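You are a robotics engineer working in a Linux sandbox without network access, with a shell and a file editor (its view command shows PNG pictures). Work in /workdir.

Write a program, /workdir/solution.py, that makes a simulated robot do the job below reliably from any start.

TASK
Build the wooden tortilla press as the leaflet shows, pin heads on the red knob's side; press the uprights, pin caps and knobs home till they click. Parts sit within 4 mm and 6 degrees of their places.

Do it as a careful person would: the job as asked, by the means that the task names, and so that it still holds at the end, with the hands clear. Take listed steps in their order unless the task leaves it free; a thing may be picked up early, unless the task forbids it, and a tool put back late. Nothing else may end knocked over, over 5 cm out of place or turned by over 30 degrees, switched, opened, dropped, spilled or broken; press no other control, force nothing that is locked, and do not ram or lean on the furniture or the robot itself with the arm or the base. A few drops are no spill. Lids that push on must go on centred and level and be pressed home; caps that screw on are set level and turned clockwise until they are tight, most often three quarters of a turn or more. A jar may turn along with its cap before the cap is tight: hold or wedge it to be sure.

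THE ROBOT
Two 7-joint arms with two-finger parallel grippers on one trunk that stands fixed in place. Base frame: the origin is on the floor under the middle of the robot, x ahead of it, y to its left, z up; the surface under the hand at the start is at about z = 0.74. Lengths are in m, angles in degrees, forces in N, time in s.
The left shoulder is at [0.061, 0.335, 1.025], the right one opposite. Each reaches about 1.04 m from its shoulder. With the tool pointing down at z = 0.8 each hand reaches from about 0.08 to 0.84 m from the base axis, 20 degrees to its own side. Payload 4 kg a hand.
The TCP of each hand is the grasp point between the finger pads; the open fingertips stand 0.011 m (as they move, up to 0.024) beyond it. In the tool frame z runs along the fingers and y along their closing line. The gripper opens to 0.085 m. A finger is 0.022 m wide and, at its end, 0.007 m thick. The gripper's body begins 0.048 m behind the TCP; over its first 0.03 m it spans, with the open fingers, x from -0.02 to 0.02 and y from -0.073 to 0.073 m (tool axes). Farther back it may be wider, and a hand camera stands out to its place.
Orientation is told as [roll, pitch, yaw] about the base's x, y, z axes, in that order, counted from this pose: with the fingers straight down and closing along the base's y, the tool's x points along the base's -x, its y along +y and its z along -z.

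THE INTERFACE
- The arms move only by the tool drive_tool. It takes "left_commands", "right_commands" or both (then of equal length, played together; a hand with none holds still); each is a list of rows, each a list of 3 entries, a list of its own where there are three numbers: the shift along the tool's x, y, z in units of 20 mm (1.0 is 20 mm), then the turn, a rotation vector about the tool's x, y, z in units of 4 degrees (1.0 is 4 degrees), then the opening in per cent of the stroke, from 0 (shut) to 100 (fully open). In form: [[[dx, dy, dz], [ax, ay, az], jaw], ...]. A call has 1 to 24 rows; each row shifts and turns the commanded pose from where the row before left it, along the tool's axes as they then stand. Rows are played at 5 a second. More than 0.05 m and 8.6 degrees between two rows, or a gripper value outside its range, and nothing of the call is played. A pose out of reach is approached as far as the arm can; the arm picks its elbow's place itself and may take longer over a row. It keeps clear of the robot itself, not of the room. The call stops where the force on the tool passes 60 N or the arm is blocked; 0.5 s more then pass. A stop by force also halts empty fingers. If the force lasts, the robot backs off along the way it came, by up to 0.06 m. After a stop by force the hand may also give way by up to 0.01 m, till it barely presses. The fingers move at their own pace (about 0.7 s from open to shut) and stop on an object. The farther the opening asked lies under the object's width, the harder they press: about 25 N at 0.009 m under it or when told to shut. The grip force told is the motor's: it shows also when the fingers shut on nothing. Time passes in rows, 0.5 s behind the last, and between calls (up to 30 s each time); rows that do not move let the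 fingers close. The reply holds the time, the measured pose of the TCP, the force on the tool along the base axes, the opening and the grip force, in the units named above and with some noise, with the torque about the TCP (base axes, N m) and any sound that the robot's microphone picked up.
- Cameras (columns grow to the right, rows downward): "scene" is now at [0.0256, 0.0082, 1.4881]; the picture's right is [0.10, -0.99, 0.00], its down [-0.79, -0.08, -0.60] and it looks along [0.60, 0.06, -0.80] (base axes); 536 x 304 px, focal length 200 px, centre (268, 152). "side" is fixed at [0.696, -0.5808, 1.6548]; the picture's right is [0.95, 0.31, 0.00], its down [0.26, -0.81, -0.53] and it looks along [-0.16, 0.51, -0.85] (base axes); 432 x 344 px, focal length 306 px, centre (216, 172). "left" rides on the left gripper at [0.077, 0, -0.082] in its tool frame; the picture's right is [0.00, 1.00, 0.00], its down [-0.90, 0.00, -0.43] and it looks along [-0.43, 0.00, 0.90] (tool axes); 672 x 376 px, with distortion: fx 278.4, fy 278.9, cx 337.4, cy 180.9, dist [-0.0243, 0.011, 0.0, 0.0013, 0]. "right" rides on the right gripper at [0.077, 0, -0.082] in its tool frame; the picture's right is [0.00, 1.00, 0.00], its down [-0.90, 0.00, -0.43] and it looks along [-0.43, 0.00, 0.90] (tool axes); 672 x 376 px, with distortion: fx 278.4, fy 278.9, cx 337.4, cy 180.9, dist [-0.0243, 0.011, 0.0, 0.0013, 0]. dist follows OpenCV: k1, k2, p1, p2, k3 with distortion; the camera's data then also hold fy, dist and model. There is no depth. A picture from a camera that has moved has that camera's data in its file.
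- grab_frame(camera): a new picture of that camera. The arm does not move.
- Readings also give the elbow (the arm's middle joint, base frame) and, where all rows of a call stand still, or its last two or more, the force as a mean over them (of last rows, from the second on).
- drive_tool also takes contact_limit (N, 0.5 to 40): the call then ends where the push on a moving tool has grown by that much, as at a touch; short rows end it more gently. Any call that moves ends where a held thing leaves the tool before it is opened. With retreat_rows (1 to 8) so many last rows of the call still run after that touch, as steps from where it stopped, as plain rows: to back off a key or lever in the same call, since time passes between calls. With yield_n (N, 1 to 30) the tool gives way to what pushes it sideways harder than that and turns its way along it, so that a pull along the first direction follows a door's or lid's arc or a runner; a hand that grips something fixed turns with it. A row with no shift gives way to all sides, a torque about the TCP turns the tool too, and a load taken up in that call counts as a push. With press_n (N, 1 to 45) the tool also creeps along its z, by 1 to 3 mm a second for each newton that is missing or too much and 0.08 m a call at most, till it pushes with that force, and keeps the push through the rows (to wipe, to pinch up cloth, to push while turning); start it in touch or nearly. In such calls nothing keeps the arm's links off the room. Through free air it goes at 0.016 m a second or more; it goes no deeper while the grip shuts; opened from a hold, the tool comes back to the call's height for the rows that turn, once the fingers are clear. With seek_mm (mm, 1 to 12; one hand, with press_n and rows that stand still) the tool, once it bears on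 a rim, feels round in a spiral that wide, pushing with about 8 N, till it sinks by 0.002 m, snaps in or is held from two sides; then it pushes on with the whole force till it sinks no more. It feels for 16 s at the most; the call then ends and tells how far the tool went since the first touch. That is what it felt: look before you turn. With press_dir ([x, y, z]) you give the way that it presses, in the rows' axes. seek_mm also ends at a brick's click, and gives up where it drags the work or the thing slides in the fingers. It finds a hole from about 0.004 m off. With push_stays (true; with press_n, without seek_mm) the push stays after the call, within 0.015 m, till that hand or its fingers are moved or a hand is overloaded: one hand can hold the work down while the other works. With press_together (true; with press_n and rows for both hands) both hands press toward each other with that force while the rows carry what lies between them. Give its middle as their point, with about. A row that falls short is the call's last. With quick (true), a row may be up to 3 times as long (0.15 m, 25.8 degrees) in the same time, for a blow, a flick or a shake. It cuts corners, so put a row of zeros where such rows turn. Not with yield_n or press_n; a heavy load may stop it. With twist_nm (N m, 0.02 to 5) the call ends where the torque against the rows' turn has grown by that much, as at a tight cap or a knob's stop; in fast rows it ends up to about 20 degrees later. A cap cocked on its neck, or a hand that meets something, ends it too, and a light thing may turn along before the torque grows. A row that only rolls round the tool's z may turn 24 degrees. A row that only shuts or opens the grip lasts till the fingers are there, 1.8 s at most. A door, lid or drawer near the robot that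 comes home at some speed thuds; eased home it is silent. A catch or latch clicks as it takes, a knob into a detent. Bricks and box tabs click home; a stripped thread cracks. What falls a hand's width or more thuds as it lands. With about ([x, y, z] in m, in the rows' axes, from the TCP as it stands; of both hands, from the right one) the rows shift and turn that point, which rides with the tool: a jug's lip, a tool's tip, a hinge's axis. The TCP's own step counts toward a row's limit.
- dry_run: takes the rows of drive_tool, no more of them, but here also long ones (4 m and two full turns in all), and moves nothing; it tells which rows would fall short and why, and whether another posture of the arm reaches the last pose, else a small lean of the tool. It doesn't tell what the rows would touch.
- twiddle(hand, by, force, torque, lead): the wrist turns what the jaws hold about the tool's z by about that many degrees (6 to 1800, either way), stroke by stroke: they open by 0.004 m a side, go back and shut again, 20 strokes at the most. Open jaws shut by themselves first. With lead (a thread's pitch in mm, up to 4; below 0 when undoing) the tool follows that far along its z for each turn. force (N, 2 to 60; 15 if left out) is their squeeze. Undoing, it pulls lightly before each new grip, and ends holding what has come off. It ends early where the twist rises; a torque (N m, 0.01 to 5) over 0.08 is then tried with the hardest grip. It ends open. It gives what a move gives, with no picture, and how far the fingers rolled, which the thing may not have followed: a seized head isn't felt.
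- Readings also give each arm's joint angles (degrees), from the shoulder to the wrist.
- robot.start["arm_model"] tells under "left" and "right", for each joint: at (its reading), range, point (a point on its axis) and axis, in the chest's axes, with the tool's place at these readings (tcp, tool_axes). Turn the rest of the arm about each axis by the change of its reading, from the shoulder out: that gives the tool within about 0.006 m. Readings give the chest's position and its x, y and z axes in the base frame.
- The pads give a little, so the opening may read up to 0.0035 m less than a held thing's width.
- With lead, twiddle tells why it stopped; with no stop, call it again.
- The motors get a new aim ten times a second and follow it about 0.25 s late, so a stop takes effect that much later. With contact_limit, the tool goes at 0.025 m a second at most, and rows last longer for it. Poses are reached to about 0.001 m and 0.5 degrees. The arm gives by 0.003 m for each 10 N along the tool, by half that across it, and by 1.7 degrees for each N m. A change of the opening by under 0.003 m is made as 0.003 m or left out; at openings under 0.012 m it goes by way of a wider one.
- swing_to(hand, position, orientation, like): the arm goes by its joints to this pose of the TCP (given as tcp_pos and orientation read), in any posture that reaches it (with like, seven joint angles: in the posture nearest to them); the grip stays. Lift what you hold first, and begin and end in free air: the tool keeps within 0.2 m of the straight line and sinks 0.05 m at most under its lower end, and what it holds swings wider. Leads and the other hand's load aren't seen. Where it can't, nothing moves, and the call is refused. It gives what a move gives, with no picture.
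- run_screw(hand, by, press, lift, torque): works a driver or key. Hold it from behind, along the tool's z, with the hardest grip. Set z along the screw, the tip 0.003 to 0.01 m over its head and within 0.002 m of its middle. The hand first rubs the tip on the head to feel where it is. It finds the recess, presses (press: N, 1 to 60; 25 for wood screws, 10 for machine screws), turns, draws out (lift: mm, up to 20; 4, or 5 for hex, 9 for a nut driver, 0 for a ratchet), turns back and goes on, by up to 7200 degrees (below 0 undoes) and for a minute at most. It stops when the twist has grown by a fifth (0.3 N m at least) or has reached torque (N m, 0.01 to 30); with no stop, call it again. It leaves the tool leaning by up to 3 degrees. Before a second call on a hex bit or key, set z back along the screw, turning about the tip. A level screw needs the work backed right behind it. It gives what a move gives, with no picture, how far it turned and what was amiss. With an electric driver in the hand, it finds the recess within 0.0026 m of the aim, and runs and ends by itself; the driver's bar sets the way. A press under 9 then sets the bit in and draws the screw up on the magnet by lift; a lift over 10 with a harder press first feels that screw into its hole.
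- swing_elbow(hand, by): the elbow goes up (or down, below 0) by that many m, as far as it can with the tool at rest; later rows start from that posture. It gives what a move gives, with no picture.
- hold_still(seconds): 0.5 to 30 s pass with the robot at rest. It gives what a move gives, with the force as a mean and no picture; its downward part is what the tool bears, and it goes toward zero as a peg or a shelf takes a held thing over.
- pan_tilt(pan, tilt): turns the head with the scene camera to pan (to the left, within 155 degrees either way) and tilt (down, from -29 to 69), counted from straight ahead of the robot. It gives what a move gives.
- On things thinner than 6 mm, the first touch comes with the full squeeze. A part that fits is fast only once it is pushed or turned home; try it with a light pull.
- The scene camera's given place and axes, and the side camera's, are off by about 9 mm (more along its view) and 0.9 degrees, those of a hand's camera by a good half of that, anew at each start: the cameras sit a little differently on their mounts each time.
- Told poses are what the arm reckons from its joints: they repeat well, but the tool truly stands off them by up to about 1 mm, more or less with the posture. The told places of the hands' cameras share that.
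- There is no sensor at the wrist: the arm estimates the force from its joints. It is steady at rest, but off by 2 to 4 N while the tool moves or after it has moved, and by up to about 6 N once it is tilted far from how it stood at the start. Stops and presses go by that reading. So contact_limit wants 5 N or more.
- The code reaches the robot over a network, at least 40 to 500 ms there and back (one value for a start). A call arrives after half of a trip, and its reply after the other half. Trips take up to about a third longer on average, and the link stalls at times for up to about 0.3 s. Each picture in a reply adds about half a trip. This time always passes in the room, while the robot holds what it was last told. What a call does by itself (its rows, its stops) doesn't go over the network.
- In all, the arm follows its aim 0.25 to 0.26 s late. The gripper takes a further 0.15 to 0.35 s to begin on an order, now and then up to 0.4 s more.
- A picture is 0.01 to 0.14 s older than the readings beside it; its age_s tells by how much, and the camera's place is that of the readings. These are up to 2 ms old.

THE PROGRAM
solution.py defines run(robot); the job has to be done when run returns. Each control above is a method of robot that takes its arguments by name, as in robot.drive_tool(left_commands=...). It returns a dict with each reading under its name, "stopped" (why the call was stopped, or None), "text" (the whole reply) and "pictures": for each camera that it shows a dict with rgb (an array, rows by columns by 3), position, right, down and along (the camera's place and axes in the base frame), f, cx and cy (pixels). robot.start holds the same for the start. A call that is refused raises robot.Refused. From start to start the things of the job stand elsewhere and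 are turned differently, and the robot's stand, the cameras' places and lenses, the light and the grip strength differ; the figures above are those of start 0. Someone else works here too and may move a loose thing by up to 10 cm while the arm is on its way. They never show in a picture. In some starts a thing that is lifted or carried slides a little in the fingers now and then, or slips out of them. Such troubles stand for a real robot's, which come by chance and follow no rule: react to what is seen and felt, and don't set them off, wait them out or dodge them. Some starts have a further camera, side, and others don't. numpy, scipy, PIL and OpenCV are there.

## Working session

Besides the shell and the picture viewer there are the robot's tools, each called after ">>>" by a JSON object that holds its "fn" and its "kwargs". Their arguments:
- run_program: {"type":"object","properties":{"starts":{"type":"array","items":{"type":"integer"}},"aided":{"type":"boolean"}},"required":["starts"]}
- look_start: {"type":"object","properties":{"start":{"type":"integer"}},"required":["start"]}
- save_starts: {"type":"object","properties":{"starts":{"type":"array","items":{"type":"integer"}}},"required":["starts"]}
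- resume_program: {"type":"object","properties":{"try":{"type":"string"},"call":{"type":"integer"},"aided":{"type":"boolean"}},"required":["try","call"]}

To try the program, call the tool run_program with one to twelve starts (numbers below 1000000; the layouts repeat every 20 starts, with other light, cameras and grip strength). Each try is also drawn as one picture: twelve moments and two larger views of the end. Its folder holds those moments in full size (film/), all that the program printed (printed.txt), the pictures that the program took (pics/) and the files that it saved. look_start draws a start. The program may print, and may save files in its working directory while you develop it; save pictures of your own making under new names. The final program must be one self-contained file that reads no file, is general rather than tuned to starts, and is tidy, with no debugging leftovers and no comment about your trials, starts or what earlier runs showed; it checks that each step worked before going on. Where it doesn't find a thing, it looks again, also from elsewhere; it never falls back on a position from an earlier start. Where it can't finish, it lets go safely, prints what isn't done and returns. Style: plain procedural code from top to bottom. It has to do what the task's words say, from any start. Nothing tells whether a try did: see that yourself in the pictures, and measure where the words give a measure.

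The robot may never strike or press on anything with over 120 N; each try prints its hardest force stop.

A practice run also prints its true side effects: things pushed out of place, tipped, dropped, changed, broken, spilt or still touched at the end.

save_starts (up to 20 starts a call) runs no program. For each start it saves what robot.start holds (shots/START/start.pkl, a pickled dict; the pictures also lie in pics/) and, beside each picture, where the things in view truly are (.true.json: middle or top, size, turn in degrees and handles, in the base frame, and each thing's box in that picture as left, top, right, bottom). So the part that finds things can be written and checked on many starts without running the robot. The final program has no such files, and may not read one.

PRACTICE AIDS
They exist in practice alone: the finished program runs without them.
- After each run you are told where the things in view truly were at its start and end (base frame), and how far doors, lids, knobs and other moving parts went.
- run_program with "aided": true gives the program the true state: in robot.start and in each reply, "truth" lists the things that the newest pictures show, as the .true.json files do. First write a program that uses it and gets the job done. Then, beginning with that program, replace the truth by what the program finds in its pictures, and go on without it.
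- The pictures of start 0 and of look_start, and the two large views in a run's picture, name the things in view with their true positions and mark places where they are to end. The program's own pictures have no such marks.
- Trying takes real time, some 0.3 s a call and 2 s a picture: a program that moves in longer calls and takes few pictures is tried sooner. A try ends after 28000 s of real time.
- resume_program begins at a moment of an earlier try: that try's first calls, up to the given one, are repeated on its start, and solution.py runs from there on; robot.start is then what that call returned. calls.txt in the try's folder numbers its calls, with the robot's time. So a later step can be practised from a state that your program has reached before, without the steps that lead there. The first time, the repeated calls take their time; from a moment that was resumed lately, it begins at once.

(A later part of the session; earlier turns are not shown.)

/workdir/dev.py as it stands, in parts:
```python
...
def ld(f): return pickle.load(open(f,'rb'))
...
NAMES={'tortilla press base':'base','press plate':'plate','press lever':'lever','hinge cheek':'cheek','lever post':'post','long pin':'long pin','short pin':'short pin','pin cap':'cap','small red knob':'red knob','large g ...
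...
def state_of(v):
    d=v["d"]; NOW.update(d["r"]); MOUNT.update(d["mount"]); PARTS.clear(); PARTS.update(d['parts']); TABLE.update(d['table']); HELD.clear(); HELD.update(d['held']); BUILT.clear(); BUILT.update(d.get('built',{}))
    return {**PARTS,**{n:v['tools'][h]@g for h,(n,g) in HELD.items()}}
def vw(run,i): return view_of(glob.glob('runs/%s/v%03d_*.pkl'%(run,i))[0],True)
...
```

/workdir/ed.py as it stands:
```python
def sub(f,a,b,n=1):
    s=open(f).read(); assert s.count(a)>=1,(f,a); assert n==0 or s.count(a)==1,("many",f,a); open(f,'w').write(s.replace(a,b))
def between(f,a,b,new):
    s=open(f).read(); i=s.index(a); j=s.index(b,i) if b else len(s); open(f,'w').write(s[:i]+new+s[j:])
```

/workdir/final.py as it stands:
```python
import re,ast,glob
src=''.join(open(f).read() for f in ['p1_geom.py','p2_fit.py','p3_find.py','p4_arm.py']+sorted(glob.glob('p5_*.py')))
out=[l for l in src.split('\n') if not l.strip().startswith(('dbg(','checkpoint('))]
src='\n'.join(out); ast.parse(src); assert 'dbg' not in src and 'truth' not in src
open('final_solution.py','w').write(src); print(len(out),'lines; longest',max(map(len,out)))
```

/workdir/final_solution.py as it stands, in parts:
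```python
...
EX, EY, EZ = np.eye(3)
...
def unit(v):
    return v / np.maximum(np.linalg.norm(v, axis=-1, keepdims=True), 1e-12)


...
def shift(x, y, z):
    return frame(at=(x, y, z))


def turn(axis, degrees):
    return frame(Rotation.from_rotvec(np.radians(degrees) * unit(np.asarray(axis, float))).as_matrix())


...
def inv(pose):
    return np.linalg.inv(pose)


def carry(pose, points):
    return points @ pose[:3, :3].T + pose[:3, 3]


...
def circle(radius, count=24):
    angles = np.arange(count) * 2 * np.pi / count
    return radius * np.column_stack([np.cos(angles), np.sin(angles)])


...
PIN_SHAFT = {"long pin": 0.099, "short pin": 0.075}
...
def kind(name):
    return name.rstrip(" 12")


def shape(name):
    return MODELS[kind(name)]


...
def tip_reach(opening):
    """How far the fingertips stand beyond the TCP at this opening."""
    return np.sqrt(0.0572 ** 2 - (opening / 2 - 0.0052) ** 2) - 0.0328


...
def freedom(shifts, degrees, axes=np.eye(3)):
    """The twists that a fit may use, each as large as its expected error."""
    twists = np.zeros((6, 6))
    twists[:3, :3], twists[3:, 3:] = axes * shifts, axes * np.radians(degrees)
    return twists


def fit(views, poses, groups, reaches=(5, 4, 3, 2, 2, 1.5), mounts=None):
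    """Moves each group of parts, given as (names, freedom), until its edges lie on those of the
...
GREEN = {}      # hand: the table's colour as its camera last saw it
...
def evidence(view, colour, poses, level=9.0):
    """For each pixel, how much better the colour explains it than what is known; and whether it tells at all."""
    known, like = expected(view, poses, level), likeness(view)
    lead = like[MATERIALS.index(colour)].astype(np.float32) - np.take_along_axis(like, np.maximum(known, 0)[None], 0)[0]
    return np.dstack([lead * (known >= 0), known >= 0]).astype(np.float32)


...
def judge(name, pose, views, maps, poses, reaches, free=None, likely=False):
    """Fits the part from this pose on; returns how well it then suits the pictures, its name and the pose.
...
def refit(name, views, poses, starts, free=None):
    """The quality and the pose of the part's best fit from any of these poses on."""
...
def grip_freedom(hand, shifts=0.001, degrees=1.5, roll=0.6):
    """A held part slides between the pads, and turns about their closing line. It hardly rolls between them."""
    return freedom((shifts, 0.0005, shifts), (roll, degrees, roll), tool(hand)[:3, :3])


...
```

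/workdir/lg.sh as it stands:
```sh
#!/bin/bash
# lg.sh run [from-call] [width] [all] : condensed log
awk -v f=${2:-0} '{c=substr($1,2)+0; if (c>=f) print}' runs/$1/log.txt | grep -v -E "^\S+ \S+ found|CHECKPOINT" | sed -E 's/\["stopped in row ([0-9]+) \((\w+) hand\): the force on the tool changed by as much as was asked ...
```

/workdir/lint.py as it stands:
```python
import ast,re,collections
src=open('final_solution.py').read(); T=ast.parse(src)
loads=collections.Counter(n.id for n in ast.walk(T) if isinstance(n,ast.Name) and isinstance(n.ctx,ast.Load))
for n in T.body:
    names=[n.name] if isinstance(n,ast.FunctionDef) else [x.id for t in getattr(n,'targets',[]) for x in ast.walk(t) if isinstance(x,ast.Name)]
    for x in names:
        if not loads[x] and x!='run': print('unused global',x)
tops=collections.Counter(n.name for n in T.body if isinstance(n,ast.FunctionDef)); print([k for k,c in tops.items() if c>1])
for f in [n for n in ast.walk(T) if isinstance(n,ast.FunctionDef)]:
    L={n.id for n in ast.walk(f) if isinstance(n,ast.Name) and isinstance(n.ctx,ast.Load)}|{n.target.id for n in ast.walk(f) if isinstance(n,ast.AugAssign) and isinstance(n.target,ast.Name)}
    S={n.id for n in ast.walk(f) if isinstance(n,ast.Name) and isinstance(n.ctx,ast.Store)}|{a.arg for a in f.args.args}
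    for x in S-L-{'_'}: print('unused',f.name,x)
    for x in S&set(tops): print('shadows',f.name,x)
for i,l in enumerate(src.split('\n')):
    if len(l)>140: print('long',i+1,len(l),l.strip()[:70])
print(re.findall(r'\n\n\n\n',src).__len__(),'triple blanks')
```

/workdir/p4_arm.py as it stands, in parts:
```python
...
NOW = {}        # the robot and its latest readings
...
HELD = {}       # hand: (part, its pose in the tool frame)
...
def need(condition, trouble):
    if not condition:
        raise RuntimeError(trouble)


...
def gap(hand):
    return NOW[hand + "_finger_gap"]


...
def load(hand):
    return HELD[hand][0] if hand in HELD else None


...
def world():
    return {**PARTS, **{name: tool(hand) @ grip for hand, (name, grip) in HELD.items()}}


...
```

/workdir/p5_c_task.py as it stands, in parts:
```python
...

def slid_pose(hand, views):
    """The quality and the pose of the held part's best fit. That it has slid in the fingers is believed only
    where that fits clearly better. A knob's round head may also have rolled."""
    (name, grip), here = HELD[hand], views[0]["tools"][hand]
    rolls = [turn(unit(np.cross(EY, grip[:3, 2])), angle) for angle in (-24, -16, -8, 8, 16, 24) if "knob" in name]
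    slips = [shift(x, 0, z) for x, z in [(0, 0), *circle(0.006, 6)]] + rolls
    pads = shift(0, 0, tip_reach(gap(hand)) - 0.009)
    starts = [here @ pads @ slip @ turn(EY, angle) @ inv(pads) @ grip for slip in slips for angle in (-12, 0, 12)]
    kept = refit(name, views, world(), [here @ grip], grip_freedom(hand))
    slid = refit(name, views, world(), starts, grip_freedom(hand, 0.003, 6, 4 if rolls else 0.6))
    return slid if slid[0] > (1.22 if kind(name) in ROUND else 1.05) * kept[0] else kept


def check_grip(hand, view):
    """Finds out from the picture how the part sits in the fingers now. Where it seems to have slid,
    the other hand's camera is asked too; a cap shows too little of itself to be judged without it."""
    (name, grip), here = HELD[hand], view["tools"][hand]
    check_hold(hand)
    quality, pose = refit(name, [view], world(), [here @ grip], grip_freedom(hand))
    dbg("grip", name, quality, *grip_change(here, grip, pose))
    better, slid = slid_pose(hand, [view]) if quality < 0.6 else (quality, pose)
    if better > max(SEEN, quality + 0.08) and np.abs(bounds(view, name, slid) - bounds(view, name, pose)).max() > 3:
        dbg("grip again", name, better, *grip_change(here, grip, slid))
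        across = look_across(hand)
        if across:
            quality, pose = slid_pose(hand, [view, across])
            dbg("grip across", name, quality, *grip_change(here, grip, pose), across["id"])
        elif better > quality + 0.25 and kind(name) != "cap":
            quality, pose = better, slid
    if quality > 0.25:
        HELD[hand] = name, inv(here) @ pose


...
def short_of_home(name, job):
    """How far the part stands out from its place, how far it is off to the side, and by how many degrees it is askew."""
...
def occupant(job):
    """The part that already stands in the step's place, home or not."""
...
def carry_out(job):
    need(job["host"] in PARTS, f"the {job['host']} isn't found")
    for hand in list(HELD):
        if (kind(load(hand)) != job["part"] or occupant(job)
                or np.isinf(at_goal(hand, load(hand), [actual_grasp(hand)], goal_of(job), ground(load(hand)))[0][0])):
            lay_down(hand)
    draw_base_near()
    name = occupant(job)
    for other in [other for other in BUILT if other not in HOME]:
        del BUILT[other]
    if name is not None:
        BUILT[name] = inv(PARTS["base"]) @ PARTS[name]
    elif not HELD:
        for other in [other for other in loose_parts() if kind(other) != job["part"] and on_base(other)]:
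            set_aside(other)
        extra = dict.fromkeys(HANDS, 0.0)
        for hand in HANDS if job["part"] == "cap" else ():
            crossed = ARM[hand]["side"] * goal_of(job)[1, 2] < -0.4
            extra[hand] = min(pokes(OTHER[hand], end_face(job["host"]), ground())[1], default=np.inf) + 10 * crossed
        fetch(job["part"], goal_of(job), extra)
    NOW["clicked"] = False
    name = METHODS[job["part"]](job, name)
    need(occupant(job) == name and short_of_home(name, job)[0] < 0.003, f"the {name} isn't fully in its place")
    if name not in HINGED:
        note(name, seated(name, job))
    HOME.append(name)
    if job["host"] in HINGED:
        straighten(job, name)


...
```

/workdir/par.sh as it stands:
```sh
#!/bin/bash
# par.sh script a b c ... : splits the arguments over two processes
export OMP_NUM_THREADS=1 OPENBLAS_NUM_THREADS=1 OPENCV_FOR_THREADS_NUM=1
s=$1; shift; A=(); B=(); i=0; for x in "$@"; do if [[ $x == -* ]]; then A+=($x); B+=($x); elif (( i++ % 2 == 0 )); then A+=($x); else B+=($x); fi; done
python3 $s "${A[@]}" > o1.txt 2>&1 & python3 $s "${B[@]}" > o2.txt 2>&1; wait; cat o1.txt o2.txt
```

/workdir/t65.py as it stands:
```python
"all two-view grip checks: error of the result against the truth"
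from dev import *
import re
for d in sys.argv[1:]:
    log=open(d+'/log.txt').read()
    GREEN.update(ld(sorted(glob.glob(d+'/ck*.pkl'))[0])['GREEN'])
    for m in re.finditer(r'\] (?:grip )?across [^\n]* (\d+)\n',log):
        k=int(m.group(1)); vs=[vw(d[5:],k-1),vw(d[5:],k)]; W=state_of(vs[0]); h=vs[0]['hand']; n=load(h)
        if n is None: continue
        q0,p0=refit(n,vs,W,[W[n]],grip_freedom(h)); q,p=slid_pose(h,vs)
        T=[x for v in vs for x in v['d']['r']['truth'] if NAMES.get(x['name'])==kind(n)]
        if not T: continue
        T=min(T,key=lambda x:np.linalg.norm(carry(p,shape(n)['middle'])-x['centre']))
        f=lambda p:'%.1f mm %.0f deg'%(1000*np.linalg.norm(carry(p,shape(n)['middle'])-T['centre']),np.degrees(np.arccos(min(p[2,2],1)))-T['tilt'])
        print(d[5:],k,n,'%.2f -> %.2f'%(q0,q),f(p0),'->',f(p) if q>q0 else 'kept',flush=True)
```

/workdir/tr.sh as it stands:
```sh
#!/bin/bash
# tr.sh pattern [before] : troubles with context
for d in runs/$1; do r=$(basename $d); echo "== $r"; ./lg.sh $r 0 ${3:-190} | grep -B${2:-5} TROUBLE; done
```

```bash
cd /workdir && ./tr.sh '038_start23*' 6 190 | cut -c1-200; ./lg.sh 038_start224 620 200 1 | head -8;  ./lg.sh 038_start226 86 200 1 | head -12
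```

```text
== 038_start230
[345 576s/73] base check 0.6511
[346 578s/73] {} ['heard: snap']
[346 578s/73] squeeze 14 (([0.2, 9.6, 2.2]), ([0., -7., 0.]), ([0.6535, 0.0927, 0.8056])) (([-2.8, -11.8, 0. ]), ([-0., 7., -0.]), ([0.6482, -0.0611, 0.8013])) 0.0023
[355 590s/73] sits cap 1 [-1. 1. -0.3] [-0. -0.2] cap 1 err [0.2 -0.9 -0.5] tilt 89/90
[355 590s/73] STEP 5 red knob
[355 590s/75] take red knob right cost 0.2645 lean 30 30 open 0.042 False
[369 615s/76] TROUBLE the fingers missed the red knob 
== 038_start231
== 038_start232
[662 938s/120] {} ['heard: snap']
[662 938s/120] squeeze 14 (([-3.6, 12.1, 0.7]), ([-0.2, -7. , 0. ]), ([0.4255, 0.1647, 0.8389])) (([-1.7, -16.6, 0.7]), ([0.2, 7. , -0. ]), ([0.4185, 0.0323, 0.8321])) 0.0024
[671 949s/120] sits cap 2 [-1.6 0.1 0.8] [-0. -0.] cap 2 err [-0.5 -0.1 -1.6] tilt 90/90
[671 949s/120] STEP 11 green knob
[671 949s/121] take green knob right cost 0.3075 lean 38 38 open 0.056 False
[678 960s/122] confirm green knob 0.0 [0.3 0. ]
[678 960s/122] TROUBLE the green knob isn't where it was 
== 038_start233
[315 431s/53] {} ['heard: snap']
[315 431s/53] squeeze 14 (([-4. , 15.3, 3.1]), ([0.2, -7. , 0. ]), ([0.597 , 0.0633, 0.8059])) (([-0.8, -11.9, 4.6]), ([-0.2, 7. , -0. ]), ([0.5957, -0.091 , 0.8002])) 0.0017
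[324 442s/54] sits cap 1 [-0.8 0.8 1. ] [-0.1 -0.4] cap 1 err [0.1 -0.2 -1.1] tilt 89/90
[324 442s/54] STEP 5 red knob
[324 442s/55] take red knob right cost 0.2783 lean 38 38 open 0.042 False
[331 454s/56] confirm red knob 0.0 [0.2 0. ]
[331 454s/56] TROUBLE the red knob isn't where it was 
--
[422 581s/70] sits red knob [1. -0.7 0.8] [-0. -0.] red knob err [0.2 0.1 -0.3] tilt 0/0
[422 581s/70] off centre red knob [-0.0418 -1.2421 0. ]
[422 581s/70] STEP 6 post
[422 581s/80] take post 2 right cost 2.047 lean 90 0 open 0.05 True
[446 621s/87] take post 2 right cost 0.715 lean 30 60 open 0.05 False
[460 644s/87] {} ['stopped in row 3 (right hand): the held thing left the tool; the commanded pose is now the measured one']
[462 644s/87] TROUBLE the post 2 has slipped out of the fingers 
--
[567 801s/118] drag post 1 [0.0217 -0.0125 0. ]
[569 810s/119] poke post 1 right 0 0.0926
[575 817s/119] {'contact_limit': 5} [touch 3]
[581 825s/122] take post 1 right cost 1.9543 lean 90 0 open 0.05 True
[606 857s/124] take post 1 right cost 0.5671 lean 45 45 open 0.05 False
[618 872s/125] {} ['stopped in row 1 (right hand): the held thing left the tool; the commanded pose is now the measured one']
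[619 872s/125] TROUBLE the post 1 has slipped out of the fingers 
== 038_start234
== 038_start235
[620 1003s/104] confirm base 0.7774 [0.4 0. ]
[620 1003s/104] sight 93 base err [0.3 -0.5 -0.2] tilt 0/0 
[620 1003s/104] confirm short pin 0.7919 [0.4 0.1]
[620 1003s/104] sits short pin [-0.2 -0.1 0.3] [0.1 0.1] short pin err [0.3 0.2 1. ] tilt 90/90
[620 1003s/104] STEP 10 cap
[620 1003s/105] take cap 2 left cost 2.8494 lean 38 38 open 0.036 False
[625 1012s/105] confirm cap 2 0.6207 [0.3 0.5]
[625 1012s/105] sight 94 cap 2 err [0.3 0.3 -0.1] tilt 0/0 
[88 162s/41] confirm base 0.9392 [1.5 0.8]
[88 162s/44] take cheek 1 right cost 3.55 lean 60 30 open 0.044 False
[90 178s/44] swing_to {'hand': 'left'} []
[94 196s/47] swing_to {'hand': 'right'} []
[99 204s/48] confirm cheek 1 0.7739 [0.7 0. ]
[99 204s/48] sight 16 cheek 1 err [0.1 -0.6 0. ] tilt 90/90 
[105 212s/48] shut 0.0358 34.3 [-2.4 -0.1 1.1]
[108 214s/48] grip cheek 1 0.2423 [-0.5 -0.2 -0.3] [0. 0.4 -0.1]
[108 214s/48] grip again cheek 1 0.7693 [2.9 -0.4 3.4] [-0.2 -2.7 -0.1]
[117 232s/49] grip across cheek 1 0.6502 [3.5 -0.3 2.2] [-0.2 -2.3 -0.1] 18
[117 232s/49] sight 17 cheek 1 err [-1. -1.2 0.7] tilt 92/93
[117 232s/49] bring cheek 1 inf 0.036 62
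```

```bash
cd /workdir && cat > t69.py <<'E'
"all fits of the two-view grip checks, saved for trying rules"
from dev import *
import re,pickle,os
R=[]
for d in sys.argv[1:]:
    log=open(d+'/log.txt').read()
    GREEN.update(ld(sorted(glob.glob(d+'/ck*.pkl'))[0])['GREEN'])
    for m in re.finditer(r'\] (grip )?across [^\n]* (\d+)\n',log):
        k=int(m.group(2)); vs=[vw(d[5:],k-1),vw(d[5:],k)]; W=state_of(vs[0]); hand=vs[0]['hand']; name=load(hand)
        if name is None: continue
        T=[x for v in vs for x in v['d']['r']['truth'] if NAMES.get(x['name'])==kind(name)]
        if not T: continue
        vs[1]['sway']=freedom((0.001,)*3,(0,0,0))
        grip,here=HELD[hand][1],vs[0]['tools'][hand]
        rolls = [turn(unit(np.cross(EY, grip[:3, 2])), angle) for angle in (-24, -16, -8, 8, 16, 24) if "knob" in name]
        slips = [shift(x, 0, z) for x, z in [(0, 0), *circle(0.006, 6)]] + rolls
        pads = shift(0, 0, tip_reach(gap(hand)) - 0.009)
        starts = [here @ pads @ slip @ turn(EY, angle) @ inv(pads) @ grip for slip in slips for angle in (-12, 0, 12)]
        others={n:p for n,p in W.items() if n!=name}; was=here@grip
        maps=[evidence(v,shape(name)['colour'],others,carry(was,shape(name)['middle'])[2]+0.002) for v in vs]
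        RE=((4, 3, 2, 1.5, 1.5), (10, 7, 5, 3, 2, 1.5, 1.5))
        fits=[judge(name,was,vs,maps,others,r,grip_freedom(hand),True) for r in RE]
        starts+=[here @ pads @ turn(EY, angle) @ inv(pads) @ grip for angle in (-4,4)]
        fits+=[judge(name,s,vs,maps,others,r,grip_freedom(hand, 0.003, 6, 4 if rolls else 0.6),True) for s in starts for r in RE]
        t=min(T,key=lambda x:np.linalg.norm(carry(was,shape(name)['middle'])-x['centre']))
        C=shape(name)['corners']; rows=[]
        for q,_,p in fits:
            tilt=np.degrees(np.arccos(np.clip(p[2,2],-1,1)))
            if name in PIN_SHAFT: dt=min(abs(tilt-t['tilt']),abs(180-tilt-t['tilt'])) if abs(tilt-90)>30 else abs(180-tilt-t['tilt'])
            else: dt=abs(tilt-t['tilt'])
            rows.append((q,1000*np.linalg.norm(carry(p,C)-carry(was,C),axis=1).max(),1000*np.linalg.norm(carry(p,shape(name)['middle'])-t['centre']),dt))
        R.append((d[5:],k,name,bool(m.group(1)),np.array(rows)))
pickle.dump(R,open('t69_%d.pkl'%os.getpid(),'wb'))
E
rm -f t69_*.pkl; time ./par.sh t69.py runs/03[3-8]_start*
```

```text
real	2m39.786s
user	4m47.610s
sys	0m1.416s
```

```bash
cd /workdir && cat > t70.py <<'E'
import pickle,glob,numpy as np
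R=sum((pickle.load(open(f,'rb')) for f in glob.glob('t69_*.pkl')),[])
ROUND=("cap","red knob","green knob","long pin","short pin")
def old(n,A):
    k=A[:2][A[:2,0].argmax()]; S=A[2:-4]; s=S[S[:,0].argmax()]
    return s if s[0]>(1.22 if n.rstrip(' 12') in ROUND else 1.05)*k[0] else k
def rule(a,b,extra=True):
    def f(n,A):
        A=A if extra else A[:-4]
        pr=1+b*A[:,1]; pr[2:]+=a
        return A[(A[:,0]/pr).argmax()]
    return f
def err(n,r): return r[2]+r[3]*(0.9 if 'pin' in n else 0.5 if 'post' in n or 'cheek' in n else 0.2)
print(len(R))
rules={'old':old,**{'%.2f %.3f %d'%(a,b,x):rule(a,b,x) for a in(0,0.03,0.08) for b in(0.005,0.01,0.015,0.025,0.04) for x in(0,1)}}
for k,f in rules.items():
    e=np.array([err(n,f(n,A)) for _,_,n,_,A in R]); print(k,'mean %.2f'%e.mean(),[(e>t).sum() for t in(2,3,4,6)])
f=rule(0.03,0.015)
for d,k,n,g,A in R:
    o,w=old(n,A),f(n,A); b=A[np.argmin([err(n,r) for r in A])]; kept=A[:2][A[:2,0].argmax()]
    if max(err(n,o),err(n,w))>3: print(d,k,n,int(g),'kept',kept.round(2),'old',o.round(2),'new',w.round(2),'best',b.round(2))
E
python3 t70.py
```

```text
168
old mean 1.68 [np.int64(33), np.int64(13), np.int64(10), np.int64(3)]
0.00 0.005 0 mean 1.91 [np.int64(42), np.int64(19), np.int64(14), np.int64(4)]
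0.00 0.005 1 mean 1.72 [np.int64(35), np.int64(15), np.int64(12), np.int64(3)]
0.00 0.010 0 mean 1.73 [np.int64(40), np.int64(16), np.int64(11), np.int64(2)]
0.00 0.010 1 mean 1.62 [np.int64(33), np.int64(13), np.int64(10), np.int64(2)]
0.00 0.015 0 mean 1.64 [np.int64(35), np.int64(13), np.int64(9), np.int64(2)]
0.00 0.015 1 mean 1.57 [np.int64(30), np.int64(11), np.int64(9), np.int64(2)]
0.00 0.025 0 mean 1.70 [np.int64(36), np.int64(13), np.int64(10), np.int64(3)]
0.00 0.025 1 mean 1.63 [np.int64(31), np.int64(13), np.int64(9), np.int64(2)]
0.00 0.040 0 mean 1.68 [np.int64(35), np.int64(13), np.int64(9), np.int64(3)]
0.00 0.040 1 mean 1.63 [np.int64(32), np.int64(13), np.int64(8), np.int64(2)]
0.03 0.005 0 mean 1.87 [np.int64(40), np.int64(18), np.int64(13), np.int64(4)]
0.03 0.005 1 mean 1.70 [np.int64(35), np.int64(15), np.int64(12), np.int64(3)]
0.03 0.010 0 mean 1.65 [np.int64(37), np.int64(13), np.int64(8), np.int64(2)]
0.03 0.010 1 mean 1.58 [np.int64(33), np.int64(12), np.int64(9), np.int64(2)]
0.03 0.015 0 mean 1.62 [np.int64(35), np.int64(12), np.int64(9), np.int64(2)]
0.03 0.015 1 mean 1.55 [np.int64(31), np.int64(11), np.int64(9), np.int64(2)]
0.03 0.025 0 mean 1.67 [np.int64(34), np.int64(13), np.int64(9), np.int64(3)]
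0.03 0.025 1 mean 1.62 [np.int64(32), np.int64(13), np.int64(9), np.int64(2)]
0.03 0.040 0 mean 1.72 [np.int64(38), np.int64(14), np.int64(10), np.int64(3)]
0.03 0.040 1 mean 1.65 [np.int64(33), np.int64(13), np.int64(8), np.int64(2)]
0.08 0.005 0 mean 1.64 [np.int64(37), np.int64(14), np.int64(10), np.int64(2)]
0.08 0.005 1 mean 1.59 [np.int64(34), np.int64(13), np.int64(10), np.int64(2)]
0.08 0.010 0 mean 1.60 [np.int64(36), np.int64(12), np.int64(8), np.int64(2)]
0.08 0.010 1 mean 1.57 [np.int64(34), np.int64(12), np.int64(9), np.int64(2)]
0.08 0.015 0 mean 1.62 [np.int64(36), np.int64(13), np.int64(9), np.int64(2)]
0.08 0.015 1 mean 1.55 [np.int64(33), np.int64(12), np.int64(8), np.int64(1)]
0.08 0.025 0 mean 1.69 [np.int64(37), np.int64(14), np.int64(10), np.int64(3)]
0.08 0.025 1 mean 1.64 [np.int64(34), np.int64(13), np.int64(9), np.int64(2)]
0.08 0.040 0 mean 1.70 [np.int64(38), np.int64(13), np.int64(9), np.int64(3)]
0.08 0.040 1 mean 1.64 [np.int64(34), np.int64(13), np.int64(8), np.int64(2)]
033_start62 94 red knob 0 kept [0.76 0.33 2.98 0.26] old [0.76 0.33 2.98 0.26] new [0.82 0.82 3.09 1.13] best [0.52 1.98 1.51 1.08]
033_start64 64 post 2 1 kept [ 0.23  0.73 19.5   7.63] old [ 0.44 10.21 13.25  1.33] new [ 0.44 10.21 13.25  1.33] best [ 0.44 10.21 13.25  1.33]
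034_start76 47 long pin 1 kept [0.5  0.4  1.52 0.03] old [0.5  0.4  1.52 0.03] new [0.58 7.33 3.03 3.33] best [0.46 0.55 1.24 0.32]
034_start80 38 long pin 1 kept [0.52 0.53 0.72 0.41] old [0.52 0.53 0.72 0.41] new [0.58 4.87 3.23 1.61] best [0.5  0.59 0.63 0.44]
034_start80 40 long pin 1 kept [0.5  0.74 1.36 0.22] old [0.5  0.74 1.36 0.22] new [0.58 4.17 3.07 2.03] best [0.49 0.74 1.34 0.23]
038_start235 86 lever 1 kept [0.31 2.98 4.98 3.01] old [0.31 2.98 4.98 3.01] new [ 0.85 12.87  0.81  0.02] best [ 0.32 10.79  0.45  1.44]
033_start68 35 cheek 1 0 kept [0.58 0.2  2.27 1.81] old [0.58 0.2  2.27 1.81] new [0.58 0.2  2.27 1.81] best [0.47 1.59 1.23 1.38]
034_start77 83 short pin 1 kept [0.45 0.7  0.53 0.39] old [0.59 5.11 4.18 1.2 ] new [0.72 4.12 1.98 2.93] best [0.4  0.54 0.42 0.29]
034_start77 85 short pin 1 kept [0.61 1.97 3.45 2.25] old [0.61 1.97 3.45 2.25] new [0.61 1.97 3.45 2.25] best [0.27 5.86 1.73 0.19]
034_start79 53 long pin 1 kept [0.28 1.01 5.07 6.74] old [ 0.82 17.14  3.11  2.02] new [ 0.8  12.88  1.82  0.39] best [ 0.78 13.46  1.47  0.07]
036_start210 50 long pin 1 kept [0.35 0.91 6.6  7.5 ] old [ 0.57 20.3   6.6   0.38] new [0.59 9.67 1.73 2.53] best [0.59 9.67 1.73 2.53]
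036_start210 55 long pin 1 kept [0.7  1.31 0.96 0.61] old [0.7  1.31 0.96 0.61] new [0.81 4.73 2.57 1.65] best [0.69 0.91 1.02 0.39]
038_start228 34 cheek 1 1 kept [0.55 0.26 2.55 0.6 ] old [ 0.6  14.    8.01 14.5 ] new [0.55 0.26 2.55 0.6 ] best [0.51 1.14 1.69 0.61]
038_start228 73 long pin 1 kept [0.68 0.2  2.2  1.88] old [0.68 0.2  2.2  1.88] new [0.76 4.24 0.63 0.24] best [0.76 4.33 0.6  0.27]
038_start228 75 long pin 1 kept [0.68 0.22 2.69 2.1 ] old [0.68 0.22 2.69 2.1 ] new [0.76 4.37 1.31 0.  ] best [0.76 4.38 1.27 0.  ]
038_start228 77 long pin 0 kept [0.63 0.56 3.18 2.61] old [0.63 0.56 3.18 2.61] new [0.75 6.11 0.61 0.08] best [0.75 6.11 0.61 0.08]
038_start232 44 long pin 0 kept [0.52 0.76 1.75 1.61] old [0.74 5.43 3.09 1.25] new [0.74 5.43 3.09 1.25] best [0.55 2.92 1.68 0.17]
```

```bash
cd /workdir && cat > e.py <<'E'
from ed import *
f='p5_c_task.py'
between(f,'def slid_pose(hand, views):','def check_grip(','''def slid_pose(hand, views):
    """The quality and the pose of the held part's best fit. The farther it would have slid in the fingers,
    the better that has to fit to be believed. A knob's round head may also have rolled."""
    (name, grip), here = HELD[hand], views[0]["tools"][hand]
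    rolls = [turn(unit(np.cross(EY, grip[:3, 2])), angle) for angle in (-24, -16, -8, 8, 16, 24) if "knob" in name]
    slips = [shift(x, 0, z) for x, z in [(0, 0), *circle(0.006, 6)]] + rolls
    slips = [slip @ turn(EY, angle) for slip in slips for angle in (-12, 0, 12)] + [turn(EY, -4), turn(EY, 4)]
    pads, free = shift(0, 0, tip_reach(gap(hand)) - 0.009), grip_freedom(hand, 0.003, 6, 4 if rolls else 0.6)
    kept = refit(name, views, world(), [here @ grip], grip_freedom(hand))
    fits = [refit(name, views, world(), [here @ pads @ slip @ inv(pads) @ grip], free) for slip in slips]
    odds = [quality / (1.07 + 15 * np.linalg.norm(carry(pose - here @ grip, shape(name)["corners"]), axis=1).max()) for quality, pose in fits]
    return fits[np.argmax(odds)] if max(odds) > kept[0] else kept


''')
sub(f,'''    need(occupant(job) == name and short_of_home(name, job)[0] < 0.003, f"the {name} isn't fully in its place")
''','''    need(occupant(job) == name and short_of_home(name, job)[0] < (0.006 if NOW["clicked"] else 0.003),
         f"the {name} isn't fully in its place")
''')
sub(f,'''    odds = [quality / (1.07 + 15 * np.linalg.norm(carry(pose - here @ grip, shape(name)["corners"]), axis=1).max()) for quality, pose in fits]
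    return fits[np.argmax(odds)] if max(odds) > kept[0] else kept
''','''    ways = np.array([np.linalg.norm(carry(pose - here @ grip, shape(name)["corners"]), axis=1).max() for _, pose in fits])
    odds = [quality for quality, _ in fits] / (1.07 + 15 * ways)
    return fits[odds.argmax()] if odds.max() > kept[0] else kept
''')
E
python3 e.py && python3 final.py && python3 lint.py && time python3 t65.py runs/038_start228 runs/038_start235 runs/036_start201 runs/035_start79
```

```text
2496 lines; longest 140
[]
0 triple blanks
038_start228 34 cheek 1 0.55 -> 0.55 2.6 mm -1 deg -> kept
038_start228 42 cheek 1 0.31 -> 0.61 9.2 mm 19 deg -> 0.8 mm 1 deg
038_start228 73 long pin 0.68 -> 0.68 2.1 mm -2 deg -> kept
038_start228 75 long pin 0.62 -> 0.76 2.7 mm -2 deg -> 1.2 mm -4 deg
038_start228 77 long pin 0.57 -> 0.67 3.1 mm -3 deg -> 0.5 mm -6 deg
038_start228 84 long pin 0.37 -> 0.70 2.3 mm -12 deg -> 0.4 mm -14 deg
038_start228 140 red knob 0.61 -> 0.61 1.3 mm -2 deg -> kept
038_start228 156 post 2 0.52 -> 0.78 3.3 mm 3 deg -> 1.4 mm -1 deg
038_start235 18 cheek 1 0.40 -> 0.85 5.0 mm -3 deg -> 0.6 mm 2 deg
038_start235 20 cheek 1 0.85 -> 0.85 1.5 mm -1 deg -> kept
038_start235 60 red knob 0.56 -> 0.66 0.8 mm -1 deg -> 1.1 mm 12 deg
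038_start235 86 lever 0.30 -> 0.85 5.0 mm -3 deg -> 0.2 mm -0 deg
038_start235 111 green knob 0.53 -> 0.79 1.5 mm -11 deg -> 1.4 mm -0 deg
036_start201 47 cheek 2 0.67 -> 0.67 0.3 mm 0 deg -> kept
036_start201 93 post 1 0.43 -> 0.77 3.8 mm -4 deg -> 1.7 mm -0 deg
036_start201 123 green knob 0.30 -> 0.63 2.2 mm -18 deg -> 0.6 mm -1 deg
035_start79 152 red knob 0.27 -> 0.57 2.3 mm -14 deg -> 1.1 mm -4 deg
035_start79 176 red knob 0.64 -> 0.70 0.6 mm -1 deg -> 1.1 mm 1 deg
real	0m38.198s
user	0m38.273s
sys	0m0.251s
```

```bash
cd /workdir && ls && cat build.sh && cat chk.py | head -80
```

```text
across
bak
bak_p4.py
build.sh
cal4.pkl
cal7.pkl
chk.py
ck.pkl
col.py
colours.npy
dbg.py
dev.py
dims.py
drops.py
e.py
ed.py
extra11.pkl
extra12.pkl
extra13.pkl
extra14.pkl
extra15.pkl
extra16.pkl
fake.py
fake_out.txt
final.py
final_solution.py
found0.pkl
found1.pkl
found10.pkl
found11.pkl
found12.pkl
found13.pkl
found14.pkl
found15.pkl
found16.pkl
found17.pkl
found18.pkl
found19.pkl
found2.pkl
found3.pkl
found4.pkl
found5.pkl
found6.pkl
found7.pkl
found8.pkl
found9.pkl
grips0.pkl
grips1.pkl
label.py
labels.pkl
lg.sh
lib0.py
lint.py
main.py
main2.py
main3.py
main_data.py
main_drop.py
main_lever.py
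main_sw.py
mcap.py
mkck.py
mres.py
o1.txt
o2.txt
o68.txt
old
p1_geom.py
p2_fit.py
p3_find.py
p4_arm.py
p5_a_plan.py
p5_b_see.py
p5_c_task.py
par.sh
pics
q.py
runs
shots
show.py
solution.py
st9.pkl
start0
stuck11.pkl
stuck12.pkl
stuck14.pkl
surveys.pkl
t1.py
t10.py
t11.py
t12.py
t13.py
t14.py
t15.py
t16.py
t17.py
t18.py
t19.py
t2.py
t20.py
t21.py
t22.py
t23.py
t24.py
t25.py
t26.py
t27.py
t28.py
t29.py
t3.py
t30.py
t31.py
t32.py
t33.py
t34.py
t35.py
t36.py
t37.py
t38.py
t39.py
t4.py
t40.py
t41.py
t42.py
t43.py
t44.py
t45.py
t46.py
t47.py
t48.py
t49.py
t5.py
t50.py
t50.txt
t51.py
t52.py
t53.py
t54.py
t55.py
t56.py
t57.py
t58.py
t59.py
t6.py
t60.py
t61.py
t62.py
t63.py
t64.py
t64.txt
t65.py
t65.txt
t66.py
t67.py
t68.py
t69.py
t69_14707.pkl
t69_14708.pkl
t7.py
t70.py
t8.py
t9.py
tab.py
tab.txt
tr.sh
#!/bin/bash
# dev build: parts + dbg + given main [+ checkpoint file]
cat p1_geom.py p2_fit.py p3_find.py p4_arm.py p5_*.py dbg.py ${1:-main.py} > solution.py
if [ -n "$2" ]; then echo "_CK='$(base64 -w0 $2)'" >> solution.py; fi
python3 -c "import ast;ast.parse(open('solution.py').read())" && wc -l solution.py
"deviation of every part from its place, from the truth in the last picture of aided runs"
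from dev import *
def nominal():
    N={}
    mid=lambda k:MODELS[k]['middle']
    N['cheek']=[carry(shift(s*CHEEK_X,SLOT_Y,0),mid('cheek')) for s in(1,-1)]
    N['post']=[carry(shift(s*POST_X,-SLOT_Y,0),mid('post')) for s in(1,-1)]
    N['plate']=[mid('plate')]; N['lever']=[carry(HINGED['lever'],mid('lever'))]
    for p,x in(('long pin',CHEEK_X),('short pin',POST_X)):
        S=PIN_STEPS[p]['seat']; N[p]=[carry(S,mid(p))]
        N.setdefault('cap',[]).append(carry(S@shift(0,0,-2*x-0.018)@turn(EY,180),mid('cap')))
    N['red knob']=[PLATE_PEG+mid('red knob')]; N['green knob']=[carry(HINGED['lever'],LEVER_PEG)+mid('green knob')]
    return N
N=nominal()
def report(tag,things):
    b=[t for t in things if t['name']=='tortilla press base'][0]
    B=frame(at=np.array(b['centre'])+(0,0,0.016))@turn(EZ,b['yaw']); out=[]
    for t in things:
        k=NAMES.get(t['name'])
        if k in N:
            p=carry(inv(B),np.array(t['centre'])); d=min((p-n for n in N[k]),key=np.linalg.norm)
            out.append((round(float(np.linalg.norm(d))*1000,1),k,(d*1000).round(1)))
    out.sort(key=lambda o:-o[0]); print(tag,len(out),'parts; worst',out[:3])
if __name__=='__main__':
  for d in sys.argv[1:]:
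    fs=sorted(glob.glob(d+'/v*.pkl'))
    for f in fs[::-1]:
        T=ld(f)['r']['truth']
        if any(t['name']=='tortilla press base' for t in T): report(d[5:],T); break
```

```bash
cd /workdir && grep -n "def slid_pose" -A 60 p5_b_see.py | head -120
```

```text
(no output)
```

```bash
cd /workdir && grep -n "slid_pose" *.py | grep -v "^solution\|^final_sol\|^t[0-9]" ; cat final.py; cat main.py
```

```text
e.py:3:between(f,'def slid_pose(hand, views):','def check_grip(','''def slid_pose(hand, views):
main3.py:4:def slid_pose(hand, views): return 0, None
p5_c_task.py:25:def slid_pose(hand, views):
p5_c_task.py:47:    better, slid = slid_pose(hand, [view]) if quality < 0.6 else (quality, pose)
p5_c_task.py:52:            quality, pose = slid_pose(hand, [view, across])
p5_c_task.py:397:        pose = slid_pose(hand, [view, across])[1]
q.py:6:    q0,p0=refit(n,vs,W,[W[n]],grip_freedom(h)); q,p=slid_pose(h,vs)
import re,ast,glob
src=''.join(open(f).read() for f in ['p1_geom.py','p2_fit.py','p3_find.py','p4_arm.py']+sorted(glob.glob('p5_*.py')))
out=[l for l in src.split('\n') if not l.strip().startswith(('dbg(','checkpoint('))]
src='\n'.join(out); ast.parse(src); assert 'dbg' not in src and 'truth' not in src
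open('final_solution.py','w').write(src); print(len(out),'lines; longest',max(map(len,out)))
MOST_TROUBLES = 4
```

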